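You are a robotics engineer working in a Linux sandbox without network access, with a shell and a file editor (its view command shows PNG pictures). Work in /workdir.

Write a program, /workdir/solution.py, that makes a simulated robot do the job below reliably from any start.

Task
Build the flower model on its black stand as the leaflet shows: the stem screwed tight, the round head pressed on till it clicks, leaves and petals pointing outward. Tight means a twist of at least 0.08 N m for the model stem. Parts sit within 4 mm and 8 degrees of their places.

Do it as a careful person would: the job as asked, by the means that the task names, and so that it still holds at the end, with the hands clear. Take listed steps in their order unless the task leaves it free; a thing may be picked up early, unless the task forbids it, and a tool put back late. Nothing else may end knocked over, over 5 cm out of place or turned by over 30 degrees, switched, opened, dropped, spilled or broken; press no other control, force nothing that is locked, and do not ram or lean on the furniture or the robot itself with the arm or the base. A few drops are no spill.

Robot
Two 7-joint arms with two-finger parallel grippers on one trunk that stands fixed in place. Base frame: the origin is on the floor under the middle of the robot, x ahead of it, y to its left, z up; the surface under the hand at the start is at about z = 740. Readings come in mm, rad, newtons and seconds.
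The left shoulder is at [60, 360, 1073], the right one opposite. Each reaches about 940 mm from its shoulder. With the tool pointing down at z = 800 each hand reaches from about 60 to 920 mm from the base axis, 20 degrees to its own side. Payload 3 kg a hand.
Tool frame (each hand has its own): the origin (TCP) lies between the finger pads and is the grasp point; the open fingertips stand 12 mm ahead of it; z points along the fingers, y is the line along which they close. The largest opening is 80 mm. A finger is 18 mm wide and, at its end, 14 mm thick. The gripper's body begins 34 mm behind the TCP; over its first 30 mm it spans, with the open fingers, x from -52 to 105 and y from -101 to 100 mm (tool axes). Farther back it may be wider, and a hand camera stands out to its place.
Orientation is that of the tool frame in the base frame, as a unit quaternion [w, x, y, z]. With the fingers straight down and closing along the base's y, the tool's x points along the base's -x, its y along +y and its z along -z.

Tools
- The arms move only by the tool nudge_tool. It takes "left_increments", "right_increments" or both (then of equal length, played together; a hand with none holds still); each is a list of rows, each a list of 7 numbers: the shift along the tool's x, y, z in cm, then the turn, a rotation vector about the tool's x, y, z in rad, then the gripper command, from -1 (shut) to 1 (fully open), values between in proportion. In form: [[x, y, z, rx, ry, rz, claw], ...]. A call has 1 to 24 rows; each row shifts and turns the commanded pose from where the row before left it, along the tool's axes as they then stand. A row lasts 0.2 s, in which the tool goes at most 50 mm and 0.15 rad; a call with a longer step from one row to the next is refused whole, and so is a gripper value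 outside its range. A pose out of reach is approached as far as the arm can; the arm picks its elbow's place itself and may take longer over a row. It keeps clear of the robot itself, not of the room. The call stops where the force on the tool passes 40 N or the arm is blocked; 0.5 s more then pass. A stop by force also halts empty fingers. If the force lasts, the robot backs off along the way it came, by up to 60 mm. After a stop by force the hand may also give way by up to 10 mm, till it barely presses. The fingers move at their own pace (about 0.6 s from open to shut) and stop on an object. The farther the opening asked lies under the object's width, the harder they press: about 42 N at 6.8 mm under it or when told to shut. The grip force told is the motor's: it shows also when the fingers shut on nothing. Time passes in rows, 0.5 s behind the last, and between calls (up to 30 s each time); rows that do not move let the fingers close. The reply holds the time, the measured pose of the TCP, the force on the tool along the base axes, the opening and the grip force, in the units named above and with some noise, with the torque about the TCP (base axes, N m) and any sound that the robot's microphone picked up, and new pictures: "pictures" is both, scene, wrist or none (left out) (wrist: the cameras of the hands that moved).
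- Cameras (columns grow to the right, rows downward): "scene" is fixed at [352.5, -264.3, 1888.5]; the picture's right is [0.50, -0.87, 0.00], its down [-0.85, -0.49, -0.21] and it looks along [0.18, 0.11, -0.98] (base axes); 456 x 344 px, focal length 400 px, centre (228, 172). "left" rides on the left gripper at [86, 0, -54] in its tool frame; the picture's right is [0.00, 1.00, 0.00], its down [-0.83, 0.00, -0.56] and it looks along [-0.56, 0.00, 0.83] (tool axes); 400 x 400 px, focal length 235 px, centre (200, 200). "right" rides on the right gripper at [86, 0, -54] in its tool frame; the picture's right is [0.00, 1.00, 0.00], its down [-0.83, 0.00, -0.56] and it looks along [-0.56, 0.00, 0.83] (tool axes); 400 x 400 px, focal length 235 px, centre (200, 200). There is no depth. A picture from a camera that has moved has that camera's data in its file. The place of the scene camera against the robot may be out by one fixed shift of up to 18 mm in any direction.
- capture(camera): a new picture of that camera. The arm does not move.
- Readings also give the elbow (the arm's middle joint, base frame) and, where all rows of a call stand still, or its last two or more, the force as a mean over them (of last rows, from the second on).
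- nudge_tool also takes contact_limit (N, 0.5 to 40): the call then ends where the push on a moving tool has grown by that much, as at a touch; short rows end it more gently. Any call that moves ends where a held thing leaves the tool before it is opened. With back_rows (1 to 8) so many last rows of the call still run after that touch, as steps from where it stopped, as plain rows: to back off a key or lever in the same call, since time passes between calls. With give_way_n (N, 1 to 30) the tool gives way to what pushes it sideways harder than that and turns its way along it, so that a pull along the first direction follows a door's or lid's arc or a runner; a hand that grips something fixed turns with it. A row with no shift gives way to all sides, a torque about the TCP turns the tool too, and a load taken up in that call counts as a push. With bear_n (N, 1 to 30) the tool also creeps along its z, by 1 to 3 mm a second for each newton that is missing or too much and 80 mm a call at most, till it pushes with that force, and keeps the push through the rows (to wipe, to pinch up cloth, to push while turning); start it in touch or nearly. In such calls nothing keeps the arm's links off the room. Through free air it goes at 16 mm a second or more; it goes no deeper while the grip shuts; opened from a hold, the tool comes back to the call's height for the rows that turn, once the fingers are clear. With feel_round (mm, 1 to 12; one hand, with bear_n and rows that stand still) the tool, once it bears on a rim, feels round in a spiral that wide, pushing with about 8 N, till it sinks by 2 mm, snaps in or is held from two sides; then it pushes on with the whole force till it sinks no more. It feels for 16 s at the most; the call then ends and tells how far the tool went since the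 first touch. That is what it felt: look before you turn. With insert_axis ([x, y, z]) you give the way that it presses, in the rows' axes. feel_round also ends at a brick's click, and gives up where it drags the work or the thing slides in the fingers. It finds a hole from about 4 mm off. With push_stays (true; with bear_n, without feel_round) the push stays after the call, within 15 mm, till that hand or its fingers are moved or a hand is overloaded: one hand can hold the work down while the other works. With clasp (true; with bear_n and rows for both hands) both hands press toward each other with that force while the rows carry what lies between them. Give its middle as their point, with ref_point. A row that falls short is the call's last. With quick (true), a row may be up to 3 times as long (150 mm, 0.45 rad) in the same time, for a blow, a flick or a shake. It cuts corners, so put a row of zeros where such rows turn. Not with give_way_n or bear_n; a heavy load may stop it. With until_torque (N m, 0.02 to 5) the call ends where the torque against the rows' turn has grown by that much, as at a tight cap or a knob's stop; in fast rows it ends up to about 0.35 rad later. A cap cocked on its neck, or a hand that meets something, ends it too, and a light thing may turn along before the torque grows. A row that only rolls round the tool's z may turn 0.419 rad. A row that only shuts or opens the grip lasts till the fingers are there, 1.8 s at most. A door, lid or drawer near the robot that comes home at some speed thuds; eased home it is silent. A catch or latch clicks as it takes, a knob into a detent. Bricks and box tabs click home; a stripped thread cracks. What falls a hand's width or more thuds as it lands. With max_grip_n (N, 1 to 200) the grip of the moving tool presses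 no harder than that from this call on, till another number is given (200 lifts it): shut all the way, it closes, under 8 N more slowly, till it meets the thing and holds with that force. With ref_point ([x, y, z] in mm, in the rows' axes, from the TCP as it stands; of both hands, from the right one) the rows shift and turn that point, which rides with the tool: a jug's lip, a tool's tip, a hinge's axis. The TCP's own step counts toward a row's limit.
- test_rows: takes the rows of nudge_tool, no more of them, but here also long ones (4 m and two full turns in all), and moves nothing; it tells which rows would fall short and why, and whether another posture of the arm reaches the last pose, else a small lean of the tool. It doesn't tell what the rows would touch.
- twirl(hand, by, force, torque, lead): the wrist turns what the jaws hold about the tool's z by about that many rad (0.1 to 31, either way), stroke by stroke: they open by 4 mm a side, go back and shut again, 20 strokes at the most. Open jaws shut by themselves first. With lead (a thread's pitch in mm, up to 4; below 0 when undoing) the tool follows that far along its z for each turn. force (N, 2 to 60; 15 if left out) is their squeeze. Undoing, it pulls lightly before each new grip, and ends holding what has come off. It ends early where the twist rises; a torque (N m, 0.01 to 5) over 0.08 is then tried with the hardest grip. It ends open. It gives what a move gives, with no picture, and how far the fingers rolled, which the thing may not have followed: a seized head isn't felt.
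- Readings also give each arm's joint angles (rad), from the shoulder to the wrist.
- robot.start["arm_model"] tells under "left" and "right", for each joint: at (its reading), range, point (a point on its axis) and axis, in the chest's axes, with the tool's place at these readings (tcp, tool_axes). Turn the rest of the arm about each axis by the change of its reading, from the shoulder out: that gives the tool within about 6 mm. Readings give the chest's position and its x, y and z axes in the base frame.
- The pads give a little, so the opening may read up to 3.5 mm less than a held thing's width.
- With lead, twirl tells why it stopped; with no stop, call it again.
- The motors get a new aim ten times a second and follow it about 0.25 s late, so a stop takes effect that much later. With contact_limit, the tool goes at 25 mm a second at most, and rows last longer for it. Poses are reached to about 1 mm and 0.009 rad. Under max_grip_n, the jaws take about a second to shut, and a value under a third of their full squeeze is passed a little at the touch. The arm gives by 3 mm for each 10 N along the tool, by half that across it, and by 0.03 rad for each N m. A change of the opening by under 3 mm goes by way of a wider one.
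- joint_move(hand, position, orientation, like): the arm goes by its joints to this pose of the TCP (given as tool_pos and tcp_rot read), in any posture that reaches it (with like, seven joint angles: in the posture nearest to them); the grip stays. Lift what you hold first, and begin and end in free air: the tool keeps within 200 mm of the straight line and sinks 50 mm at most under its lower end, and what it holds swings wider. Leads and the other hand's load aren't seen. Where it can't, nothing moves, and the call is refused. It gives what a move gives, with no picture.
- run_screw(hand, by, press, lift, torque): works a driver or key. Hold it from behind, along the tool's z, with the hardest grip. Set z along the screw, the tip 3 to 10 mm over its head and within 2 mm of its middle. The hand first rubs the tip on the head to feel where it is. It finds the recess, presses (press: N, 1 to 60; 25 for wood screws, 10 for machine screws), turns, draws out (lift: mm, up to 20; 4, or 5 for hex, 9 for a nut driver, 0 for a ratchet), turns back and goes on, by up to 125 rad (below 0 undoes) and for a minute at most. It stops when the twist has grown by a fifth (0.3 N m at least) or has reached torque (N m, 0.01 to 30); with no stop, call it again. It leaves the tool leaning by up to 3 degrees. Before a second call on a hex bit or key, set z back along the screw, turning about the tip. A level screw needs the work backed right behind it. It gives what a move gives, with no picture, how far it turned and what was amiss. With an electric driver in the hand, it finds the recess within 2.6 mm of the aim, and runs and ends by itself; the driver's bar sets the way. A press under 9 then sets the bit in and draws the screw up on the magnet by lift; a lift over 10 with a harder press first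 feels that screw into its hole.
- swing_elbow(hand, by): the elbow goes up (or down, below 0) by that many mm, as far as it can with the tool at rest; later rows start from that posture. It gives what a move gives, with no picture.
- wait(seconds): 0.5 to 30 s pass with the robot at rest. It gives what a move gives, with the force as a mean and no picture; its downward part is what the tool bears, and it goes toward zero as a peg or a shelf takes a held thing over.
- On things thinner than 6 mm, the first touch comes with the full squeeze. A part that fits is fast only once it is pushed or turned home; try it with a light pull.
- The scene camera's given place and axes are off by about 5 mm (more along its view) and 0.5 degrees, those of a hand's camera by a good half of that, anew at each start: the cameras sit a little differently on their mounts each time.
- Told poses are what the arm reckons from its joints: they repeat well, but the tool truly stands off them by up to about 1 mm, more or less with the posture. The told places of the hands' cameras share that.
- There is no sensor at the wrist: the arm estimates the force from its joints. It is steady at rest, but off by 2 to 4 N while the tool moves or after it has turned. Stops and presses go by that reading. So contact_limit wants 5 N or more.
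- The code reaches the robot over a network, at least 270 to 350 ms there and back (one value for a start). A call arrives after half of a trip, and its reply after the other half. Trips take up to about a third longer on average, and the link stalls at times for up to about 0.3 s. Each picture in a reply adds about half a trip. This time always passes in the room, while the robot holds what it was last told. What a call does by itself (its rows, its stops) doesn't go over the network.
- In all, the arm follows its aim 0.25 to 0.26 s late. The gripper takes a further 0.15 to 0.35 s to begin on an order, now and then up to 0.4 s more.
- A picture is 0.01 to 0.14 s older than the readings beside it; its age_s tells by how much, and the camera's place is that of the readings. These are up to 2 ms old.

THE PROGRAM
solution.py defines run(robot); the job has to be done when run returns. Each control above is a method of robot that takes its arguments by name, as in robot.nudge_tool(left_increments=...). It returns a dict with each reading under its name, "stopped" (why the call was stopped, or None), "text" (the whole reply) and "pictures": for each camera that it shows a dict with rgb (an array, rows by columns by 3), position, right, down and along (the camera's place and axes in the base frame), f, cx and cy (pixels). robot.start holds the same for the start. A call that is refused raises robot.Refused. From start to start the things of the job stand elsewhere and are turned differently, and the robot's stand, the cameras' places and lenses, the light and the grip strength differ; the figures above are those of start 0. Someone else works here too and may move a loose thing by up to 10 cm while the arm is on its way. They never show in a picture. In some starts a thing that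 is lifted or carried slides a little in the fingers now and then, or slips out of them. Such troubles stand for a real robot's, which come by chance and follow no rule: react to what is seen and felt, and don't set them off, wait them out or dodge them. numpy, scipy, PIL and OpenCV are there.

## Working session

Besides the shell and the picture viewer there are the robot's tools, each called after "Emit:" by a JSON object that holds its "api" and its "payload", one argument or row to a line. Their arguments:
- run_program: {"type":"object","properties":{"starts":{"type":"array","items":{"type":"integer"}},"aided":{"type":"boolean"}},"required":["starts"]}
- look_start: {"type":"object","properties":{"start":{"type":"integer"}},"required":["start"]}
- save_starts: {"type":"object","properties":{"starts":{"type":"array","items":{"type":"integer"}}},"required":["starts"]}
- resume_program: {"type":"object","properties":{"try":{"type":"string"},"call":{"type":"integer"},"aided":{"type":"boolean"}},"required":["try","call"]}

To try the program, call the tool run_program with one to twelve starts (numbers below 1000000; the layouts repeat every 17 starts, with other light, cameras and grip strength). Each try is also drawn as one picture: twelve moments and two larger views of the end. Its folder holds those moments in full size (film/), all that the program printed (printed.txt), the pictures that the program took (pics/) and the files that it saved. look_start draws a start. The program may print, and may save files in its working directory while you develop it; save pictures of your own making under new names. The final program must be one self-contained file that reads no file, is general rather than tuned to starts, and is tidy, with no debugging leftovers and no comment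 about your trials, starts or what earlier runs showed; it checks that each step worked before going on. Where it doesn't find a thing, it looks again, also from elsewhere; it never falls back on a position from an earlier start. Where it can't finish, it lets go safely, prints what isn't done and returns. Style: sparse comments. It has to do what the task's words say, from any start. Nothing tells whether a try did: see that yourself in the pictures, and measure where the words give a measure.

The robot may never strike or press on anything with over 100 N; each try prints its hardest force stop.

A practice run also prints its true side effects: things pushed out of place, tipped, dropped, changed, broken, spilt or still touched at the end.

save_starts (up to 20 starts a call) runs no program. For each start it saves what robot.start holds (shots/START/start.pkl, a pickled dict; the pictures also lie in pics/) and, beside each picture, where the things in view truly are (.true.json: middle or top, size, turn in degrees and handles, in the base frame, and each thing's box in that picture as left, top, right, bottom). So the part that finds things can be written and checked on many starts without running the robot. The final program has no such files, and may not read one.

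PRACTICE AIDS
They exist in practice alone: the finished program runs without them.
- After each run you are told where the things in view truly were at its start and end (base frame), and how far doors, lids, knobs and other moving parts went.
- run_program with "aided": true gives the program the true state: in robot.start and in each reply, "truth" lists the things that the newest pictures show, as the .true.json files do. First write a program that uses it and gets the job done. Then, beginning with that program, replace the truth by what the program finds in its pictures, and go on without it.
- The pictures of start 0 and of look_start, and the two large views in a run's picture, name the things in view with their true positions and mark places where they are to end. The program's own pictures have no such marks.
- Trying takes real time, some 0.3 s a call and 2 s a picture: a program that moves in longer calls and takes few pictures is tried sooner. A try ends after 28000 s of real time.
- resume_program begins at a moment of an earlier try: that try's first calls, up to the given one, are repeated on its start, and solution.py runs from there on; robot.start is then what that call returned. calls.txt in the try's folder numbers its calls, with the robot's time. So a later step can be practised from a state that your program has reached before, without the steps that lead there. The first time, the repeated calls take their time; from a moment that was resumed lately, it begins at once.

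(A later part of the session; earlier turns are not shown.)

```bash
cd /workdir && cp old/final1.py solution.py && cat src/i_build.py
```

```text
# ---------------------------------------------------------------- building

STEPS = [  # in the leaflet's order: the part, what it goes on, its seats there
    ("leaf", "stand", LEAF_SLOTS),
    ("stem", "stand", [shift(z=22)]),
    ("sepal", "stem", [shift(z=78) @ rz(FIFTH / 2)]),
    ("head", "stem", [shift(z=127)]),
    ("pod", "head", [shift()]),
    ("petal", "head", PETAL_SLOTS),
    ("stamen", "head", STAMEN_HOLES),
    ("stigma", "pod", [shift(z=40)]),
]
THREAD, PITCH = 4.5, 1.5
REACH = 783
TRIES = 12


def above_table(tool, opening):
    return shift(z=max(TABLE + 0.7 - carry(tool, hand_corners(opening))[:, 2].min(), 0)) @ tool


class Builder(Surveyor):
    """Carries out the steps, checks each, and starts one over when it goes wrong."""

    def check_grip(self, part):
        if not -1.5 < part.grip.width - self.widths[part.hand] < (3 if part.kind in BLADED else 3.7):
            raise Trouble(f"the {part.hand} hand does not hold the {part.kind} as it should")

    def grasp(self, hand, kind, grip):
        self.jaws(hand, 0)
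        part = Body(kind, inv(grip.T), hand=hand)
        part.grip = grip
        self.check_grip(part)
        self.held[hand] = part

    def let_go(self, hand, spare, back):
        self.jaws(hand, min(max(self.held.pop(hand).grip.width, self.widths[hand]) + spare, 80))
        self.line(hand, self.tools[hand] @ shift(z=-back), step=15)
        self.jaws(hand, 80)

    def locate(self, stop, views):
        """Looks at the part that a stop is for and gives the stop's pose as it now has to be."""
        part, hold = stop.what, inv(stop.place) @ stop.T
        views.append(self.view(stop.hand))
        was = part.T  # dev
        fit({part: spread(2, 2, hold)}, views, self.things(), (9, 5, 3, 2), 0.1)
        found, shown = coloured(part, views[-1], self.things() + views[-1].hands())
        good, seen = part.tally.get(views[-1], (0, 0))
        note(self, "look", found, shown, good, seen, untwist(inv(was @ hold) @ part.T @ hold) * [1, 1, 1, 57, 57, 57])
        if found < 0.2 * shown or good < 0.4 * seen or not within(part.T @ hold, stop.T, 10, 12):
            raise Trouble(f"the {part.kind} is not where it was")
        return part.T @ hold

    def take(self, stop):
        hand, part, views = stop.hand, stop.what, []
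        part.T = stop.place
        self.go(hand, stop.q)
        for back in (20, 0):
            T = above_table(self.locate(stop, views), stop.opening)
            self.openings[hand] = stop.opening
            self.move(hand, T @ shift(z=-back), step=10, contact_limit=14)
        self.jaws(hand, 0, 8)
        self.move(hand, shift(z=6) @ T, step=3)
        self.grasp(hand, part.kind, stop.grip)
        self.loose.remove(part)
        for way_out in stop.path[2:]:
            self.move(hand, way_out @ inv(stop.T) @ T, step=10)
        self.check_grip(self.held[hand])

    def drag(self, stop):
        hand, slide = stop.hand, stop.path[2] @ inv(stop.T)
        self.jaws(hand, 0)
        self.go(hand, stop.q)
        T = self.locate(stop, [])
        self.move(hand, T @ shift(z=-8), step=10, contact_limit=14)
        self.line(hand, shift(z=-3) @ T, step=1.5, contact_limit=7)
        self.line(hand, slide @ self.aims[hand], step=6, rest=2)
        self.move(hand, self.aims[hand] @ shift(z=-HOVER), step=10)
        self.jaws(hand, 80)
        stop.what.T = slide @ stop.what.T
        self.resurvey()

    def find_in_hand(self, part, views):
        """Fits a held part to the views, also if it has slid or swung down between the pads."""
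        tool = self.tools[part.hand]
        hanging = shift(z=3.5) @ ry(np.arctan2(-tool[2, 0], -tool[2, 2]))

        def slipped(turns, sideways, down):
            bodies = [Body(part.kind, hanging @ shift(x, 0, z) @ ry(turn) @ inv(part.grip.T @ hanging), hand=part.hand)
                      for turn, x, z in [(0, 0, 0), *grid(turns, sideways, down)]]
            heights = [carry(tool, body.middle())[2] for body in bodies]
            return [body for body, height in zip(bodies, heights) if height < heights[0] + 5][1:]

        def refined(body, move, turn, reach):
            for view in views:
                view.held = [body]
            fit({body: spread(move, turn, inv(body.T) @ hanging)}, views, self.things(), (reach, 4, 3, 2),
                [0 if view.hand == part.hand else 1.5 for view in views])
            return body

        def likelihood(body):
            length, angle = apart(inv(body.T), part.grip.T)
            return body.match * body.seen / (body.seen + 15) - 0.002 * length - 0.1 * angle

        best = refined(*slipped([0], [0], [0]), *GRIP_PLAY, 6)
        lower = slipped([0], [0], [2, 6, 10])
        slid = max([refined(body, [0.8, 0.5, 5], [0.7, 4, 1.5], 9) for body in lower], key=likelihood)
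        note(self, "slid", best.match, slid.match, untwist(slid.T @ part.grip.T) * [1, 1, 1, 57, 57, 57])
        change = slid.T @ part.grip.T
        if slid.match > best.match - 0.02 and (tool[2, :3] @ change[:3, 3] < -2.2 or norm(rotvec(change)) > 8 * DEG):
            best = slid
        if best.match < 0.75:
            starts = slipped(np.arange(-9, 10) / 5, [0, -6, 6], [0, 5, 10, 16, -4])
            starts = sorted(starts, key=lambda body: sum(coloured(body, view)[0] for view in views))[-6:]
            starts += slipped(np.arange(-6, 7) / 4, [0], [0, 7]) + slipped([0], [0, -5, 5], [-4, 3, 11, 15])
            other = max([refined(body, [3, 1, 3], [1.5, 8, 3], 9) for body in starts], key=likelihood)
            if likelihood(refined(other, [2, 0.5, 2], [1, 5, 2], 7)) > max(likelihood(best) + 0.1, 0.42):
                best = other
        for view in views:
            view.held = [part]
        note(self, "in hand", best.match, best.seen, untwist(best.T @ part.grip.T) * [1, 1, 1, 57, 57, 57])
        part.match = best.match
        if best.match > 0.5:
            part.T = best.T
            if not within(inv(part.T), part.grip.T, 2.5, 8):
                part.grip = part.grip._replace(T=inv(part.T))
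                note(self, "SLID")

    def set_down(self, stop):
        """Lowers the held part till it is on the table or touches something, and lets go."""
        hand, part = stop.hand, self.held[stop.hand]
        self.go(hand, stop.q)
        self.find_in_hand(part, [self.view(hand)])
        T = stop.place @ inv(part.T)
        if not within(T, stop.T, 25, 15):
            raise Trouble(f"the {part.kind} has shifted in the fingers")
        T = above_table(T, stop.opening)
        self.move(hand, shift(z=90) @ T)
        with suppress(Trouble):
            self.move(hand, shift(z=12) @ T, step=10, contact_limit=12)
            self.line(hand, T, step=3, contact_limit=9)
        self.loose.append(Body(part.kind, stop.place))
        self.let_go(hand, 10, HOVER)
        fit({self.loose[-1]: spread(4, 5)}, [self.view(hand)], self.things(), (12, 8, 5, 3, 2), 0)
        note(self, "laid", self.loose[-1].match)
        if self.loose[-1].match < 0.45:
            raise Trouble(f"the {part.kind} did not stay where it was put")

    def hand_over(self, given, taken):
        giver, taker = given.hand, taken.hand
        part, hold = self.held[giver], inv(taken.place) @ taken.T
        self.go(giver, given.q)
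        if not self.travel(taker, taken.q):
            raise Trouble(f"the {taker} arm finds no way to the other hand")
        views = [self.view(giver)]
        for back in (20, 0):
            views.append(self.view(taker))
            self.find_in_hand(part, views)
            fit({part: spread(2, 2, inv(part.T))}, views, self.things(), (6, 3, 2), [1.5, 0.1, 0.1][:len(views)])
            T = part.at(self.tools) @ hold
            note(self, "pass look", part.match, part.seen, untwist(part.T @ given.grip.T) * [1, 1, 1, 57, 57, 57])
            if part.match < 0.45 or hands_gap(inv(self.tools[giver]) @ T, given.grip.width, taken.grip.width) < 0:
                raise Trouble(f"the {part.kind} has shifted in the fingers")
            self.openings[taker] = taken.opening
            self.move(taker, T @ shift(z=-back), step=10, contact_limit=14)
        self.jaws(taker, 0, 8)
        self.grasp(taker, part.kind, taken.grip)
        self.let_go(giver, 10, HOVER)
        self.check_grip(self.held[taker])

    def watch(self, stop):
        """Puts the free hand where its camera sees the seat from another side."""
        hand, free, (base, seat) = stop.hand, OTHER[stop.hand], stop.what
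        part, room, middle = self.held[hand], self.room(), (base.T @ seat)[:3, 3] + 10 * UP
        T = shift(z=ENTRY[part.kind] + 4) @ stop.T
        ray = unit(middle - (T @ CAMERA)[:3, 3])
        path = [self.arms[hand].follow([P], room, self.joints[hand]) for P in stop.path[1:]]
        limbs = [self.limb(hand)] + [self.limb(hand, found[0][0]) for found in path if found]

        def worth(q):
            limb = self.limb(free, q)
            between = min(arm_gap(limb, working) for working in limbs)
            if room.hand_gap(limb[0], 80) < 25 or room.link_gap(limb[1]) < 15 or between < 35:
                return -1
            tools = {hand: T, free: limb[0]}
            view = View(self.robot.start["pictures"][free], self.lenses[free], tools, self.widths, free)
            drawn = {body: Drawn(body, view) for body in [part] + self.built + view.hands()}
            shown = []
            for body in (part, base):
                uv = drawn[body].outline(view, [d for b, d in drawn.items() if b is not body], 3)[2]
                shown.append(np.tanh(np.exp(-norm(uv - view.project(middle)) / 40).sum() / 15))
            crossing = np.cross(ray, unit(middle - view.camera()[:3, 3]))
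            return norm(crossing * [0.5, 0.5, 1.3]) * np.sqrt(np.prod(shown))

        options = [(1.2 * worth(self.joints[free]), self.joints[free])]
        for heading, dip, far in grid(np.radians(range(-150, 151, 30)), np.radians([20, 30, 42]), [230, 290, 360]):
            eye = middle - far * (rz(heading) @ ry(dip))[:3, 0]
            found = self.arms[free].follow([sight(eye, heading, dip + 4 * DEG)], room)
            if found:
                options.append((worth(found[0][0]) - 0.08 * found[1], found[0][0]))
        for value, q in sorted(options, key=FIRST)[:-4:-1]:
            note(self, "watch", value, options[0][0])
            if value > -0.5 and self.travel(free, q):
                return
        self.park(free)

    def measure(self, hand):
        """Finds the held part and the model with both cameras."""
        part, views = self.held[hand], [self.view(hand), self.view(OTHER[hand])]
        self.check_grip(part)
        self.find_in_hand(part, views)
        if not self.gauge(views, [0, 1.5]):
            self.find_model(views)
            raise Trouble("the stand is not where it was")
        note(self, "measure", [np.ravel(list(b.tally.values())).tolist() for b in [part] + [b for b in self.built if b.kind in CORE]], "grip", untwist(part.T @ part.grip.T) * [1, 1, 1, 57, 57, 57])
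        if part.match < 0.45:
            raise Trouble(f"the {part.kind} is not seen in the fingers")

    def push_home(self, hand, height):
        """Presses the held part into its seat, feeling for the way in; height tells how far it is above it."""
        kind = self.held[hand].kind
        self.press(hand, 5 if kind == "stem" else 7)
        note(self, "pressed", height())
        if height() > ENTRY[kind] - 4:
            self.press(hand, 8, feel_round=3)
            note(self, "felt", height(), brief(self.reply))
        if kind == "head":
            for force in (12, 18, 25):
                if self.reply.get("heard") or height() > 8:
                    break
                self.press(hand, force)
                note(self, "pressed", force, height(), brief(self.reply))
            return height() < (3 if self.reply.get("heard") else 1.2)
        home = THREAD * (kind == "stem")
        if home + 2.2 < height() < ENTRY[kind] - 2:
            self.press(hand, 14)
            note(self, "pressed hard", height())
        return height() < home + 3.8

    def tighten(self, hand):
        """Turns the stem till the twist shows it tight."""
        for by, torque in ((25, 0.16), (12, 0.15), (12, 0.12), (12, 0.1)):
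            self.call("twirl", hand=hand, by=by, force=25, torque=torque, lead=PITCH)
            self.aims[hand] = self.tools[hand]
            note(self, "twirl", brief(self.reply))
            if "torque asked" in (self.reply["stopped"] or ""):
                return True
        return False

    def distance(self, T):
        return min(norm((T[:3, 3] - arm.shoulder)[:2]) for arm in self.arms.values())

    def draw_near(self, hand):
        """Slides the stand a little nearer by the stem if the petals' slots would be out of reach."""
        stand, room = self.built[0].T, Room(self.fixtures + self.loose, self.wall)
        steps = [step for step in circle(38, 0) if self.distance(pose(step) @ stand) < self.distance(stand) - 12
                 and all(room.body_gap(b.mesh, pose(t * step) @ b.T) > 6 for b in self.built for t in (0.5, 1))]
        if steps and self.distance(stand) > REACH:
            slide = pose(min(steps, key=lambda step: self.distance(pose(step) @ stand)))
            self.jaws(hand, 0)
            for change, step in ((shift(z=6), 1.5), (slide, 4), (shift(z=-6), 1.5)):
                self.line(hand, change @ self.aims[hand], step=step, rest=2)
            self.place_model(slide @ stand)
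            self.tight = self.tighten(hand)

    def screw(self, hand):
        """Screws the stem on, held from straight above."""
        stem, grip = self.held[hand].at(self.tools), grips("stem")[0]
        if not within(stem @ grip.T, self.tools[hand], 2.5, 3):
            self.line(hand, self.tools[hand])
            self.jaws(hand, grip.width + 8)
            self.move(hand, stem @ grip.T, step=3, contact_limit=10)
            self.grasp(hand, "stem", grip)
            self.press(hand, 5)
        self.tight = self.tighten(hand)
        if self.tight:
            self.draw_near(hand)

    def mount(self, stop):
        hand, part, (base, seat) = stop.hand, self.held[stop.hand], stop.what
        spun, entry = inv(base.T) @ stop.place, ENTRY[part.kind]

        def aim(above):
            return base.T @ spun @ shift(z=above) @ inv(part.T)

        def height():
            return (inv(base.T @ spun) @ part.at(self.tools))[2, 3]

        def line_up(above):
            self.measure(hand)
            note(self, "off", untwist(inv(base.T @ spun) @ part.at(self.tools)) * [1, 1, 1, 57, 57, 57], "gap", self.room().hand_gap(aim(0), self.widths[hand]))
            if not within(aim(0), stop.T, 15, 15) or self.room().hand_gap(aim(0), self.widths[hand]) < -1.5:
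                raise Trouble(f"the {part.kind} has shifted in the fingers")
            self.move(hand, aim(max(height(), above)))
            self.move(hand, aim(above), step=10, contact_limit=12)

        self.go(hand, stop.q)
        self.watch(stop)
        line_up(entry + 5)
        for _ in range(3):
            line_up(entry + 2)
            note(self, "lined", untwist(inv(base.T @ spun) @ part.at(self.tools)) * [1, 1, 1, 57, 57, 57])
            self.line(hand, aim(0), step=3, contact_limit=7)
            note(self, "down", untwist(inv(base.T @ spun) @ part.at(self.tools)) * [1, 1, 1, 57, 57, 57])
            if self.push_home(hand, height):
                self.measure(hand)
                if height() < 4 + THREAD * (part.kind == "stem"):
                    break
            self.line(hand, self.tools[hand])
            self.move(hand, shift(z=max(entry + 5 - height(), 4)) @ self.tools[hand], step=4, contact_limit=14)
            self.aims[hand] = self.tools[hand]
        else:
            raise Trouble(f"the {part.kind} does not go in")
        if part.kind == "stem":
            self.screw(hand)
        else:
            self.line(hand, self.tools[hand])
        fitted = Body(part.kind, base.T @ seat @ ry(3 * DEG * (part.kind in BLADED)))
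        fitted.base, fitted.seat = base, seat
        self.built.append(fitted)
        self.let_go(hand, 7, 45)
        views = [self.view(hand), self.view(OTHER[hand])]
        doubtful = [fitted] * (part.kind not in CORE)
        if not self.gauge(views, [0, 1.5], doubtful) or not self.seated(fitted, views, 3.5, 8):
            raise Trouble(f"the {part.kind} does not sit right")

    def get_clear(self):
        """Backs both hands off after a trouble; a part that is still in the fingers stays there."""
        self.call("wait", seconds=1)
        for hand in sorted(HANDS, key=lambda h: h in self.held):
            if self.widths[hand] < 1.5:
                self.held.pop(hand, None)
            part, hemmed_in = self.held.get(hand), self.gap(hand, self.joints[hand], self.room()) < 20
            if part:
                if hemmed_in:
                    self.line(hand, self.tools[hand])
                    self.line(hand, shift(z=50) @ self.tools[hand], step=10, contact_limit=14)
                self.find_in_hand(part, [self.view(hand)])
                final = part.grip.final and abs(self.widths[hand] - part.grip.width) < 1.5 and part.match > 0.4
                width = part.grip.width if final else self.widths[hand]
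                part.grip = Grip(inv(part.T), width, part.grip.cost + 3, final)
            elif self.openings[hand] < 80:
                self.jaws(hand, max(self.openings[hand], self.widths[hand] + 7 * (not self.openings[hand])))
                self.line(hand, self.tools[hand] @ shift(z=-HOVER * hemmed_in), step=15)
                self.jaws(hand, 80)

    def open_steps(self):
        filled = {id(body.seat) for body in self.built}
        steps = [(kind, on, [seat for seat in seats if id(seat) not in filled]) for kind, on, seats in STEPS]
        return [step for step in steps if step[2]]

    def model_before(self, kind):
        """The model's parts as they will stand when the last part of a kind is fetched."""
        bodies = self.built[:1]
        for step, on, seats in STEPS:
            if step != kind or len(seats) > 1:
                bodies += [Body(step, base.T @ seat) for base in bodies if base.kind == on for seat in seats]
            if step == kind:
                return bodies[1:]

    def clear_away(self, part):
        """Stops that take a part to a bare place where the growing model leaves it in reach."""
        planner = Planner(self, [part], self.things() + self.model_before(part.kind))
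        planner.takes = Planner(self, [part]).takes
        return planner.ridding()

    def taking_cost(self, part, bodies):
        return min(map(FIRST, Planner(self, [part], bodies, 0).takes), default=np.inf)

    def making_room(self, part, fitting):
        """Stops that move a loose part if it lies on the model or could not be taken once the model has grown."""
        far = norm((part.middle() - self.built[0].T[:3, 3])[:2])
        if far > 330:
            return None
        now, later = [self.taking_cost(part, self.things() + more) for more in ([], self.model_before(part.kind))]
        if now == np.inf:
            return self.taking_cost(part, self.fixtures + self.built) == np.inf and Planner(self, [part]).dragging()
        if far < 60 or part.middle()[2] > TABLE + 85 or later > now + 5:
            return fitting(part) or self.clear_away(part)
        return None

    def urgency(self, part):
        """How hard it would be to take a part last, when only an upright grip fits between its neighbours."""
        planner = Planner(self, [part], self.things() + self.model_before(part.kind))
        return min([stop.cost + 12 * lean_of(stop.grip.T) ** 2 for stop in planner.takes] + [7])

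    def proposals(self):
        """Plans for the next move, the most wanted first: make room, fit a part, or get a part free."""
        kind, on, seats = self.open_steps()[0]
        base = next(body for body in self.built if body.kind == on)
        seats = sorted(seats, key=lambda seat: -self.distance(base.T @ seat))

        def fitting(part):
            return part.kind == kind and Planner(self, [part]).plan(base, seats[0])

        for part in self.held.values():
            yield fitting(part) or self.clear_away(part)
            return
        parts = [part for part in self.loose if part.kind == kind]
        if not parts:
            raise Trouble(f"no {kind} was found")
        for part in self.loose if len(self.tried) < 6 else []:
            yield self.making_room(part, fitting)
        patience = [7 - self.urgency(part) for part in parts if len(parts) > 1 and on == "head"]
        planner = Planner(self, parts, patience=patience)
        for seat in seats:
            yield planner.plan(base, seat)
        for other in self.loose:
            if [other] != parts and min(norm(other.middle() - body.middle()) for body in parts + [base]) < 200:
                freed = Planner(self, *[[b for b in bodies if b is not other] for bodies in (parts, self.things())])
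                yield freed.takes and freed.plan(base, seats[0]) and self.clear_away(other)
        for part in parts:
            yield self.clear_away(part) or Planner(self, [part]).dragging(anywhere=True)

    def advance(self):
        """Fits the next part or lays one better."""
        stops = next(filter(None, self.proposals()), None)
        if not stops:
            raise Trouble(f"the hands find no way to fit the {self.open_steps()[0][0]}")
        note(self, "PLAN", (stops[0].what or self.held[stops[0].hand]).kind, [(s.hand, round(float(s.cost), 1), round(lean_of(s.T) / DEG)) for s in stops], "" if stops[-1].what else "LAY")
        self.tried += stops
        if len(stops) == 1:
            return self.drag(*stops)
        first, *passing, last = stops
        if not self.held:
            self.take(first)
        if passing:
            self.hand_over(*passing)
        if last.what:
            self.mount(last)
        else:
            self.set_down(last)
            self.tried.pop()

    def empty_hands(self):
        """Sets down what is still held; at worst it is lowered over a bare place till it touches."""
        for hand, part in list(self.held.items()):
            planner = Planner(self, [part])
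            with suppress(Trouble):
                if stops := planner.ridding():
                    self.set_down(stops[-1])
            spot = pose(planner.clear_spots()[1 + HANDS.index(hand)]) @ DOWN
            if hand in self.held and self.look(hand, shift(z=200) @ spot):
                self.line(hand, shift(z=14) @ spot, step=5, contact_limit=9)
                self.let_go(hand, 10, HOVER)

    def build(self):
        """Works till the model is whole and has been looked over; False if one step has failed too often."""
        tries, most, troubled = 0, 0, False
        while tries < TRIES:
            tries += 1
            try:
                if troubled:
                    self.get_clear()
                if not self.built:
                    self.survey()
                elif troubled:
                    self.resurvey()
                troubled = False
                if self.open_steps():
                    self.advance()
                if not self.open_steps():
                    self.inspect()
                    if not self.open_steps():
                        return True
                    raise Trouble("a part has come out of its seat")
            except Exception as trouble:
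                print(f"{type(trouble).__name__}: {trouble}")
                note(self, "TROUBLE", trouble, traceback.format_exc()[-700:] * (not isinstance(trouble, Trouble)))
                troubled = True
            if len(self.built) > most:
                tries, most, self.tried = 0, len(self.built), []
        return False

    def finish(self, checked):
        """Lets go of what is still held, takes the hands clear and tells what is not done."""
        for step in (self.get_clear, self.empty_hands, *[lambda h=hand: self.go(h, self.home(h)) for hand in HANDS]):
            try:
                step()
            except Exception as trouble:
                print(f"{type(trouble).__name__}: {trouble}")
        undone = [f"{len(seats)} x {kind} not fitted" for kind, _, seats in self.open_steps()]
        undone += ["the stem is not screwed tight"] * (not self.tight)
        undone += ["the model was not looked over"] * (not checked)
        undone += [f"the {hand} hand still holds a {part.kind}" for hand, part in self.held.items()]
        print("Not done: " + ", ".join(undone) if undone else "The flower model is built.")
```

```bash
cd /workdir && cat src/g_plan.py; cat dev/final.py; cat dev/resume.py; cat tmp/act.py; cat tmp/adopt.py; ls runs | tail -30; nproc
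```

```text
# ---------------------------------------------------------------- choosing grips

Grip = namedtuple("Grip", "T width cost final")
Stop = namedtuple("Stop", "cost hand grip T place opening what q path", defaults=[None] * 8)
NO_STOP = Stop(np.inf)
NO_PLAN = np.inf, None

ENTRY = {"leaf": 12, "stem": 13, "sepal": 30, "head": 13, "pod": 24, "petal": 12, "stamen": 11, "stigma": 11}
HOVER = 60
MAX_LEAN = 62 * DEG
HANDY = np.array([(380, -560), (700, 340)])  # the ranges of x and y in easy reach
MEETINGS = grid([420, 540], [0, -200, 120], [150, 240, 340], [0, -0.6, 0.6], [0, -0.6])


@lru_cache(None)
def grips(kind):
    """Tool poses in a part's frame; a final grip serves for fitting the part."""
    flips, across, behind = (0, 180), (60, 75, 90, 105, 120), range(-200, -89, 20)
    families = {  # x and z on the part, how far ahead of the TCP, width, leans, turns, cost, final
        "leaf": [(0, 19, 3.5, 20, range(-50, 31, 10), flips, 0, True),
                 (0, 24, 3.5, 20, range(-60, 31, 10), flips, 1, True),
                 (0, 17, 3.5, 20, range(-130, -69, 20), flips, 2, False),
                 (0, -6, 6, 18, behind, flips, 2, False)],
        "petal": [(0, 20, 3.5, 14, range(-40, 31, 10), flips, 0, True),
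                  (0, 24, 3.5, 14, range(-60, 31, 10), flips, 0.5, True),
                  (0, 26, 3.5, 14, range(-15, 11, 5), flips, 1.2, True),
                  (0, 28, 3.5, 14, range(-20, 11, 5), flips, 3, True),
                  (0, 17, 3.5, 14, range(-130, -69, 20), flips, 2, False),
                  (0, -6, 6, 12, behind, flips, 2, False)],
        "stem": [(0, 74, 3.5, 18, [0], [0], 0, True),
                 (0, 66, 5.5, 18, (45, 57, 90), flips, 0, False),
                 (0, 48, 4.5, 18, (57, 75, 95, 115, 135), flips, 0.5, False),
                 (0, 30, 3.5, 18, (*across, 135), flips, 0.5, False),
                 (0, 7, 3.5, 27.6, (95, 125), flips, 2, False)],
        "sepal": [(0, 17.3, 3.5, 26, [0], range(0, 72, 18), 0, True),
                  (0, 18.5, 3.5, 26, (-15, 15), flips, 1.5, True),
                  (0, 19.5, 3.5, 26, (-45, -30, 30, 45), flips, 5, True),
                  (33.5, 5.5, 6, 24, (155, 180, 205), flips, 3, False)],
        "head": [(0, 12, 3.5, 13.8, [0], range(0, 72, 18), 0, True),
                 (0, 15, 3.5, 13.8, (-40, -20, 20, 40), flips, 1.5, True),
                 (14, -7.5, 11.5, 74.6, [90], flips, 3, False),
                 (22.5, -7.5, 3.5, 74.6, [180], flips, 3, False)],
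        "pod": [(0, 20, 3.5, 26.8, (0, 20, 40, 55), flips, 0, True),
                (0, 29, 3.5, 26.8, [0], [0], 2, True),
                (0, 9, 3.5, 26.8, (90, 120, 150, 180), flips, 2, False)],
        "stamen": [(0, 58, 3.5, 12, (0, 20, 35, 50), flips, 0, True),
                   (0, 57, 7.5, 12, (50, 70, 90), flips, 2, False),
                   (0, 24, 8, 5.2, (45, *across, 135), flips, 2, False)],
        "stigma": [(0, 45, 3.5, 17.8, (0, 20), flips, 0, True),
                   (0, 45, 8.5, 17.8, [58], flips, 2, True),
                   (0, 45, 5, 17.8, [86], flips, 1, False),
                   (0, 17, 7, 6.8, (*across, 86, 135), flips, 1, False)],
    }
    edgewise = [(0, 3, 11, 8, (-110, -90, 90, 110), flips, 20, False),
                (0, 1, 11, 8, (-72, 72), flips, 20, False),
                (0, 3, 13, 8, (-105, -85, 85, 105), flips, 23, False)] * (kind in BLADED)
    found = []
    for family in families[kind] + edgewise:
        x, z, ahead, width, leans, turns, cost, final = family
        spot = shift(x, 0, z) @ rz(np.pi / 2 * (family in edgewise))
        for lean, turn in grid(leans, turns) * DEG:
            sine, cosine = abs(np.sin(lean)), abs(np.cos(lean))
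            # across a lying part, the fingers' corners reach equally far past its axis at any lean
            back = 12 - (12 - ahead - 9 * cosine) / sine if kind in ROUND and not final and sine > 0.6 else ahead
            T = spot @ ry(lean) @ rz(turn) @ DOWN @ shift(z=-back)
            X = carry(inv(T), SHAPES[kind].cloud(2)[0])
            if palm_gap(X) > 2 and finger_gap(X, width) > -0.5 - 1.5 * (x > 0):
                found.append(Grip(T, width, cost + final * (lean ** 2 + (kind in BLADED and T[0, 0] > 0)), final))
    if kind == "leaf":  # rolled to one side, it can be carried by the corners of its foot
        for lean, turn, side in grid((-45, -25, -5), flips, (-1, 1)):
            T = shift(z=20) @ ry(lean * DEG) @ rz(turn * DEG) @ DOWN @ shift(z=-3.5) @ rx(0.6 * side)
            found.append(Grip(T @ shift(y=5.5 * side), 22.2, 20, False))
    return sorted(found, key=lambda grip: grip.cost)


@lru_cache(None)
def spins(kind):
    """The turns about its axis that leave a part looking the same."""
    return [rz(a * DEG) for a in range(0, 360, 18 if kind in ROUND else 360 if kind in BLADED else 72)]


def steady_rests(kind):
    """The rests in which a part may be put down."""
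    if kind in ("sepal", "head"):
        return rests(kind)[:1]
    return [T for T in rests(kind)[kind not in ("stem", "pod"):] if abs(T[2, 1]) < 0.8]


def levelled(part):
    """A round part's pose, turned about its axis till its y is level."""
    return part.T @ rz(np.arctan2(part.T[2, 1], part.T[2, 0])) if part.kind in ROUND else part.T


def skews(part):
    """Yaws and rolls by which the hand may be off its grip: a lying part turns as the fingers close."""
    if tilt_of(part.T) < 12 * DEG:
        return [(0, 0)]
    yaw = 0.5 if part.kind in ROUND else 0.25
    return [(0, 0), (-yaw, 0), (yaw, 0)] + [(0, -0.2), (0, 0.2)] * (part.kind not in ROUND)


def lean_of(tool):
    return np.pi - tilt_of(tool)


def tightness(gap):
    return np.inf if gap < 0.7 else 2.5 / min(gap, 8) - 2.5 / 8


class Planner:
    """Finds where to take one of the parts and where to fit it, with a hand-over or a set-down if need be."""

    def __init__(self, driver, parts, bodies=None, slack=7, patience=()):
        self.driver, self.arms, self.parts, self.kind = driver, driver.arms, parts, parts[0].kind
        self.mesh, self.slack, self.patience = parts[0].mesh, slack, dict(zip(map(id, parts), patience))
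        self.bodies = [body for body in bodies or driver.things() if [body] != parts]
        self.room_without = lru_cache(None)(lambda part: Room([b for b in self.bodies if b is not part], driver.wall))
        self.room = self.room_without(None)
        if parts[0].hand:
            self.grips = grips(self.kind) + [parts[0].grip]
            self.takes = [Stop(0, parts[0].hand, parts[0].grip, driver.tools[parts[0].hand])]
        else:
            self.grips = grips(self.kind)
            places = [(part, levelled(part), *skew) for part in parts for skew in skews(part)]
            self.takes = self.stops(self.grips, places, self.taking)

    def failures(self, hand, T):
        return sum(stop.hand == hand and within(stop.T, T, 12, 25) for stop in self.driver.tried)

    def stops(self, among, places, price):
        """The best stop for each hand and grip, unless it costs far more than another."""
        found = [NO_STOP]
        for grip, hand in product(among, HANDS):
            found.append(self.best(hand, grip, places, price, min(map(FIRST, found)) + self.slack))
        return [stop for stop in found if stop.hand]

    def best(self, hand, grip, places, price, limit=np.inf):
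        """The cheapest stop over the part's spins and the places (what, pose, the hand's yaw and roll off the grip)."""
        options = []
        for what, place, yaw, roll in places:
            askew = pose(place[:3, 3]) @ rz(yaw) @ pose(-place[:3, 3]) @ place
            opening = min(grip.width + 10 + 25 * abs(yaw), 80)
            for S in spins(self.kind):
                T = pose((place @ S @ grip.T)[:3, 3], askew @ S @ grip.T @ rx(roll))
                if lean_of(T) < MAX_LEAN:
                    cost = grip.cost / 2 + lean_of(T) ** 2 + 3.5 * bool(yaw or roll) + 1.5 * self.failures(hand, T)
                    options.append(Stop(cost + self.patience.get(id(what), 0), hand, grip, T, place @ S, opening, what))
        return self.cheapest(options, price, limit)

    def cheapest(self, options, price, limit=np.inf):
        """Adds the costs of the arm's postures and of the gaps along the path; price gives that gap and path."""
        best = Stop(limit)
        for stop in sorted(options, key=FIRST):
            arm = self.arms[stop.hand]
            if stop.cost >= best.cost - 0.02:
                break
            if stop.cost + arm.postures(stop.T, self.room.wall)[1].min(initial=np.inf) < best.cost:
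                gap, path = price(stop)
                if found := stop.cost + tightness(gap) < best.cost and arm.follow(path, self.room):
                    cost = stop.cost + tightness(gap) + found[1]
                    best = min(best, stop._replace(cost=cost, q=found[0][0], path=path), key=FIRST)
        return best

    def reaching(self, stop):
        """The least gap for the open fingers on their way to a part, or away from it."""
        room, T = self.room_without(stop.what), stop.T
        gap = room.hand_gap(T, stop.opening)
        if gap > 0:
            X = carry(inv(T) @ stop.place, self.mesh.cloud(3)[0])
            gap = min(gap, *[2 * finger_gap(X + d * UP, stop.opening) for d in (0, 12, 24, 36)])
        if gap > 0:
            gap = min(gap, *[room.hand_gap(T @ shift(z=-d), stop.opening) for d in (7, 14, 22)],
                      *[room.hand_gap(T @ shift(z=-d), 80) for d in (45, HOVER)])
        return gap

    def taking(self, stop):
        """The least gap and the path for taking a part out into free air: straight up, or aside first."""
        room, T, reach = self.room_without(stop.what), stop.T, self.reaching(stop)
        held, best = T @ inv(stop.grip.T), (-1, None)
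        ways = [(22 * UP, up * UP) for up in (50, 90)]
        ways += [(16 * UP, 16 * UP + side) for side in (-80 * T[:3, 2], *circle(70, 0, 6))]
        for first, last in ways if reach > 0.7 else []:
            end = pose(last)
            gap = min(reach, room.body_gap(self.mesh, end @ held) - 10, room.hand_gap(end @ T, stop.grip.width) - 5)
            for step in np.linspace(first, last, int(norm(last - first) / 9) + 1, endpoint=False):
                if gap > best[0]:
                    gap = min(gap, 2 * room.body_gap(self.mesh, pose(step) @ held),
                              room.hand_gap(pose(step) @ T, stop.grip.width))
            best = max(best, (gap, [T @ shift(z=-HOVER), T, pose(first) @ T, end @ T]), key=FIRST)
            if gap >= min(reach, 5):
                break
        return best

    def laying(self, stop):
        gaps = [self.reaching(stop)]
        for up in (25, 50, 75, 100) if gaps[0] > 0 else []:
            gaps += [self.room.hand_gap(shift(z=up) @ stop.T, stop.grip.width),
                     self.room.body_gap(self.mesh, shift(z=up) @ stop.place)]
        return min(gaps), [shift(z=100) @ stop.T, stop.T, stop.T @ shift(z=-HOVER)]

    def fitting(self, stop):
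        path = [shift(z=ENTRY[self.kind] + 45) @ stop.T, stop.T, stop.T @ shift(z=-45)]
        return min(self.room.hand_gap(T, stop.grip.width + 7) for T in path + [shift(z=20) @ stop.T]), path

    def passing(self, giver, given, taken):
        """The cost and both hands' stops for passing the part in mid air."""
        taker, best, part = OTHER[giver], NO_PLAN, self.mesh.cloud(3)[0]
        for S in [np.eye(4)] + [rz(np.pi)] * (self.kind in ROUND):
            A, B = given.T, S @ taken.T
            if (A[:3, 2] @ B[:3, 2] > 0.35 or hands_gap(inv(A) @ B, given.width, taken.width) < 3
                    or any(finger_gap(carry(inv(g.T @ shift(z=-d)), part), g.width + 10) < 2
                           for g in (given, taken) for d in (15, 30))):
                continue
            y = unit(A[:3, 2] - B[:3, 2]) * (1 if giver == "right" else -1)
            z = -unit(A[:3, 2] + B[:3, 2] + 1e-3 * A[:3, 0])
            for x, side, height, yaw, pitch in MEETINGS:
                H = shift(x, side, TABLE + height) @ rz(yaw) @ ry(pitch) @ pose(R=np.array([np.cross(y, z), y, z]))
                cost = height / 150 + lean_of(H @ A) ** 2 + 1.5 * self.failures(giver, H @ A)
                stops, limbs = [], []
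                for hand, grip, T in ((giver, given, H @ A), (taker, taken, H @ B)):
                    found = cost < best[0] and self.arms[hand].follow([T, T @ shift(z=-HOVER)], self.room)
                    if not found:
                        break
                    cost += found[1]
                    stops.append(Stop(found[1], hand, grip, T, H, grip.width + 10, q=found[0][hand == taker]))
                    limbs.append(self.arms[hand].forward(found[0][0]))
                if len(stops) == 2 and cost < best[0]:
                    gaps = [min(self.room.hand_gap(T, 40), self.room.link_gap(balls)) for T, balls in limbs]
                    links = (cdist(limbs[0][1], limbs[1][1]) - Arm.BALLS - Arm.BALLS[:, None]).min()
                    if min(*gaps, links, self.room.body_gap(self.mesh, H)) > 30:
                        best = cost, stops
        return best

    def clear_spots(self):
        """Bare places on the table: between the arms, on the left and on the right."""
        spots = grid(*[np.arange(low, high, 15) for low, high in HANDY.T], [TABLE])
        margin = cKDTree(self.room.X[:, :2]).query(spots[:, :2])[0] - self.mesh.radius
        worth = np.where(margin > 8, np.minimum(margin, 70), -1e3)
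        return [spots[np.argmax(worth - 0.25 * norm(spots[:, :2] - (500, y)))] for y in (0, 250, -380)]

    def setting_down(self, puts=(), poses=()):
        """The best way to lay the part where one of the puts can take it up, or else between the arms."""
        best, spots = NO_PLAN, self.clear_spots()
        for rest in poses or steady_rests(self.kind):
            def suited(stops):
                leans = [min(lean_of(rest @ S @ s.grip.T) for S in spins(self.kind)) for s in stops]
                ranked = [(s.cost + 3 * lean ** 2, s) for s, lean in zip(stops, leans) if lean < MAX_LEAN]
                ranked.sort(key=FIRST)
                return [s for hand in HANDS for s in [s for _, s in ranked if s.hand == hand][:3]]

            def visit(stop, place):
                there = self.best(stop.hand, stop.grip, [(None, place, 0, 0)], self.laying)
                return stop.cost + there.cost, [stop, there]

            before, after = suited(self.takes), suited(puts)
            for rank, yaw in grid(range(3), range(0, 360, 360 if rest[2, 2] > 0.999 else 60)):
                place = pose(spots[rank]) @ rz(yaw * DEG) @ rest
                onward = min([visit(stop, place)[0] for stop in after if before] + [40 + 3 * rank + 3 * tilt_of(rest)])
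                if onward < best[0]:
                    cost, stops = min([NO_PLAN] + [visit(stop, place) for stop in before], key=FIRST)
                    best = min(best, (cost + onward, stops), key=FIRST)
        return best

    def ridding(self):
        """Stops that lay the part on a bare place, if need be in a pose from which it will tip over."""
        held = [inv(stop.grip.T) for stop in sorted(self.takes, key=FIRST)[:1]]
        poses = [grounded(self.mesh, pose(R=ry(lean * DEG) @ DOWN @ T) @ pose(-self.mesh.middle))
                 for T in held for lean in (-45, -20, 0, 20, 45)]
        poses.sort(key=lambda T: carry(T, self.mesh.middle)[2])
        ways = (self.setting_down(poses=some)[1] for some in [(), *zip(poses)])
        return next(filter(None, ways), None)

    def slides(self, directions, anywhere):
        """Clear ways to slide the part: to where it can be gripped, then anywhere else, the freest place first."""
        part = self.parts[0]

        def free(step):
            return self.room.body_gap(self.mesh, pose(step + 8 * UP) @ part.T)

        def astray(step):
            spot = (part.middle() + step)[:2]
            return norm(spot - np.clip(spot, *HANDY))

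        def drawback(steps):
            return 0.3 * astray(steps[-1]) + len(steps) / 4 - free(steps[-1])

        ways = [np.linspace(0, far * way, far // 8) for far in (50, 80, 120, 170, 240) for way in directions]
        ways = [steps for steps in ways if astray(steps[-1]) < max(astray(steps[0]) + 25, 50)
                and min(map(free, steps)) >= min(free(steps[0]), 2) - 1
                and free(steps[-1]) >= min(free(steps[0]), 8) - 1]
        for steps in ways:
            moved = [Body(self.kind, pose(step) @ part.T) for step in steps[-2:]]
            if all(Planner(self.driver, [body], self.bodies, 0).takes for body in moved):
                yield steps
        if anywhere:
            yield from sorted(ways, key=drawback)

    def dragging(self, anywhere=False):
        """A stop that slides the part, pressed under the shut fingertips."""
        part, rolls = self.parts[0], self.kind in ROUND and tilt_of(self.parts[0].T) > 1
        X, along = carry(part.T, self.mesh.cloud(2)[0]), rz(np.arctan2(part.T[1, 2], part.T[0, 2]))
        top = X[np.argmax(X[:, 2] - 0.6 * norm((X - X.mean(0))[:, :2]))]
        tools = [pose(top) @ along @ rz(turn) @ DOWN @ ry(lean) @ shift(9 * np.sign(lean), 0, -12)
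                 for turn, lean in grid(range(0, 360, 45), (0, -25, 25, -50, 50)) * DEG]
        options = [Stop(3 * lean_of(T) + 1.5 * self.failures(hand, T), hand, None, T, part.T, 0, part)
                   for T, hand in product(tools, HANDS)]
        turns = (0, 180, 20, -20, 160, 200) if rolls else range(0, 360, 15)
        for steps in self.slides([(along @ rz(turn * DEG))[:3, 0] for turn in turns], anywhere):
            def sliding(stop):
                path = [stop.T @ shift(z=-HOVER), *[pose(step) @ stop.T for step in steps]]
                path.append(path[-1] @ shift(z=-HOVER))
                return min(self.room.hand_gap(shift(z=2) @ T, 0) for T in path), path[:2] + path[-2:]

            if (stop := self.cheapest(options, sliding)).hand:
                return [stop]
        return None

    def puts(self, base, seat):
        return self.stops([g for g in self.grips if g.final], [((base, seat), base.T @ seat, 0, 0)], self.fitting)

    def plan(self, base, seat):
        """The stops that bring a part to its seat, or at least to a better place; None if there are none."""
        puts = self.puts(base, seat)
        pairs = sorted([(a.cost + b.cost, [a, b]) for a in self.takes for b in puts], key=FIRST)
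        best = next((pair for pair in pairs for a, b in [pair[1]] if a.hand == b.hand and a.grip is b.grip), NO_PLAN)
        if pairs and pairs[0][0] + 4 < best[0]:
            cost, stops = self.setting_down(puts)
            best = min(best, (cost + 3, stops), key=FIRST)
        for cost, (a, b) in pairs:
            if a.hand != b.hand and cost + 7 < best[0]:
                extra, stops = self.passing(a.hand, a.grip, b.grip)
                if cost + extra + 4 < best[0]:
                    best = cost + extra + 4, [a, *stops, b]
        return best[1]


import glob,re,sys
s=''.join(open(f).read() for f in sorted(glob.glob('/workdir/src/*.py')))
L=[l for l in s.split('\n') if not re.match(r'^\s*note\(',l) and not l.endswith('# dev')]
s='\n'.join(L).rstrip('\n')+'''


def run(robot):
    builder = Builder(robot)
    builder.finish(builder.build())
'''
open(sys.argv[1] if len(sys.argv)>1 else '/workdir/solution.py','w').write(s)
compile(s,'x','exec')
for i,l in enumerate(s.split('\n')):
    if len(l)>120 or re.search(r'\b(note|brief|traceback|pickle)\b',l): print(i+1,len(l),l)
import ast,collections
t=ast.parse(s); names=collections.Counter(re.findall(r'[A-Za-z_]\w*',s))
for n in ast.walk(t):
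    k=n.name if isinstance(n,(ast.FunctionDef,ast.ClassDef)) else n.id if isinstance(n,ast.Name) and isinstance(n.ctx,ast.Store) else n.attr if isinstance(n,ast.Attribute) and isinstance(n.ctx,ast.Store) else (n.asname or n.name) if isinstance(n,ast.alias) else None
    if k and names[k]==1 and k!='run': print('unused',k)
for f in ast.walk(t):
    if isinstance(f,ast.FunctionDef):
        st={n.id for n in ast.walk(f) if isinstance(n,ast.Name) and isinstance(n.ctx,ast.Store)}|{a.arg for a in f.args.args}
        ld={n.id for n in ast.walk(f) if isinstance(n,ast.Name) and isinstance(n.ctx,ast.Load)}
        if st-ld-{'_','self'}: print('unused local',f.name,st-ld-{'_','self'})
print(len(s.split('\n')),'lines',len(s),'chars')
# resume.py RUN CALL action-file : solution.py that goes on from that call
import sys,pickle,glob
run,n=sys.argv[1],int(sys.argv[2]); st=[s for s in pickle.load(open(f'/workdir/runs/{run}/states.pkl','rb')) if s[0]<=n][-1]
assert st[0]==n,st[:2]
src=''.join(open(f).read() for f in sorted(glob.glob('/workdir/src/*.py'))+['/workdir/dev/rec.py'])
open('/workdir/solution.py','w').write(src+'STATE=%r\n'%st[2]+open(sys.argv[3]).read()+'''
def run(robot):
    robot=Rec(robot); d=Builder(robot); restore(d,STATE); t=time.time()
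    try: action(d)
    except Exception: print(traceback.format_exc()[-700:])
    robot.save(); print('real %.0f cpu %.0f'%(time.time()-t,time.process_time()))
''')
def action(self):
    KIT['leaf']=1
    def again():
        self.loose=[b for b in self.loose if b.kind!='leaf']; self.line(h,shift(z=90)@self.tools[h])
        self.loose+=find_parts([self.view(h)],self.things(),{'leaf':1},rests,.6)[:1]; note(self,'again')
    self.resurvey=again
    for a in (0,-90,0,90,180,180):
        try:
            part=next(b for b in self.loose if b.kind=='leaf'); was=part.middle(); y=yaw_of(part.T); p=Planner(self,[part]); u=rz(a*DEG)[:3,0]
            p.slides=lambda *x:[np.linspace(0,60*u,7)]
            s,=p.dragging(); h=s.hand; T0=part.T; self.drag(s); b=self.loose[-1]
            print(a,'in part',u@T0[:3,:3],'moved',b.middle()-was,round((yaw_of(b.T)-y)/DEG),b.T[2,:3])
        except Trouble as e:
            print(e); self.get_clear(); again()
def adopt(d):
    st=d.built[0]
    for s in LEAF_SLOTS:
        for b in list(d.loose):
            if b.kind=='leaf' and within(b.T,st.T@s,8,12):
                d.loose.remove(b); b.base,b.seat=st,s; d.built.append(b)
015_start124
015_start125
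015_start126
015_start127
015_start128
015_start129
015_start130
016_start125
017_start125
018_start125
019_start125
020_start125
021_start125
022_start136
022_start137
022_start138
022_start139
022_start140
022_start141
022_start142
022_start143
022_start144
023_start137
024_start137
025_start137
026_start137
027_start137
028_start137
029_start137
030_start137
2
```

```bash
cd /workdir && export OMP_NUM_THREADS=1 OPENBLAS_NUM_THREADS=1 && cp -r src old/src7 && ls runs | grep -E '^01[34]' | tr '\n' ' ' && python dev/final.py tmp/final.py && (timeout 560 python dev/sim.py $(ls runs | grep -E '^014' | head -4) > tmp/s0.txt 2>&1 & timeout 560 python dev/sim.py $(ls runs | grep -E '^014' | tail -4) > tmp/s1.txt 2>&1; wait); tail -n 30 tmp/s0.txt | cut -c1-200; tail -n 30 tmp/s1.txt | cut -c1-200
```

```text
013_start101 013_start85 013_start86 013_start90 013_start91 013_start92 013_start93 013_start95 013_start98 013_start99 014_start104 014_start105 014_start106 014_start107 014_start110 014_start111 014_start113 014_start114 014_start116 014_start117 2106 lines 103538 chars
014_start104 OK 68s routes 7s swings 100 petal LAY | petal LAY
014_start105 OK 84s routes 7s swings 104 
014_start106 OK 107s routes 45s swings 90 
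014_start107 OK 107s routes 18s swings 111 stem PASS
014_start113 OK 88s routes 6s swings 98 petal LAY | stem LAY
014_start114 OK 123s routes 12s swings 110 petal LAY | stigma PASS
014_start116 OK 131s routes 11s swings 112 petal LAY | petal LAY | stigma PASS
014_start117 OK 105s routes 8s swings 93 
```

```bash
cd /workdir && python dev/final.py && cp solution.py old/final2.py && head -40 solution.py
```

```text
2106 lines 103538 chars
"""Builds the flower model. Units: mm, rad, N; poses are 4 x 4 matrices in the base frame."""
from collections import Counter, namedtuple
from contextlib import suppress
from functools import lru_cache
from itertools import product
from operator import itemgetter

import cv2
import numpy as np
from numpy.linalg import inv
from scipy.linalg import block_diag
from scipy.spatial import ConvexHull, cKDTree
from scipy.spatial.distance import cdist
from scipy.spatial.transform import Rotation

TABLE = 740.0
HANDS = ("left", "right")
OTHER = {"left": "right", "right": "left"}
UP = np.array([0.0, 0.0, 1.0])
DEG = np.pi / 180
FIRST = itemgetter(0)


# ---------------------------------------------------------------- geometry

def norm(v):
    return np.sqrt(np.einsum("...i,...i", v, v))


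def unit(v):
    v = np.asarray(v, float)
    return v / np.maximum(norm(v), 1e-9)[..., None]


def wrap(angle, period=2 * np.pi):
    return (angle + period / 2) % period - period / 2


def spin(w):
    return cv2.Rodrigues(np.array(w, float))[0]
```

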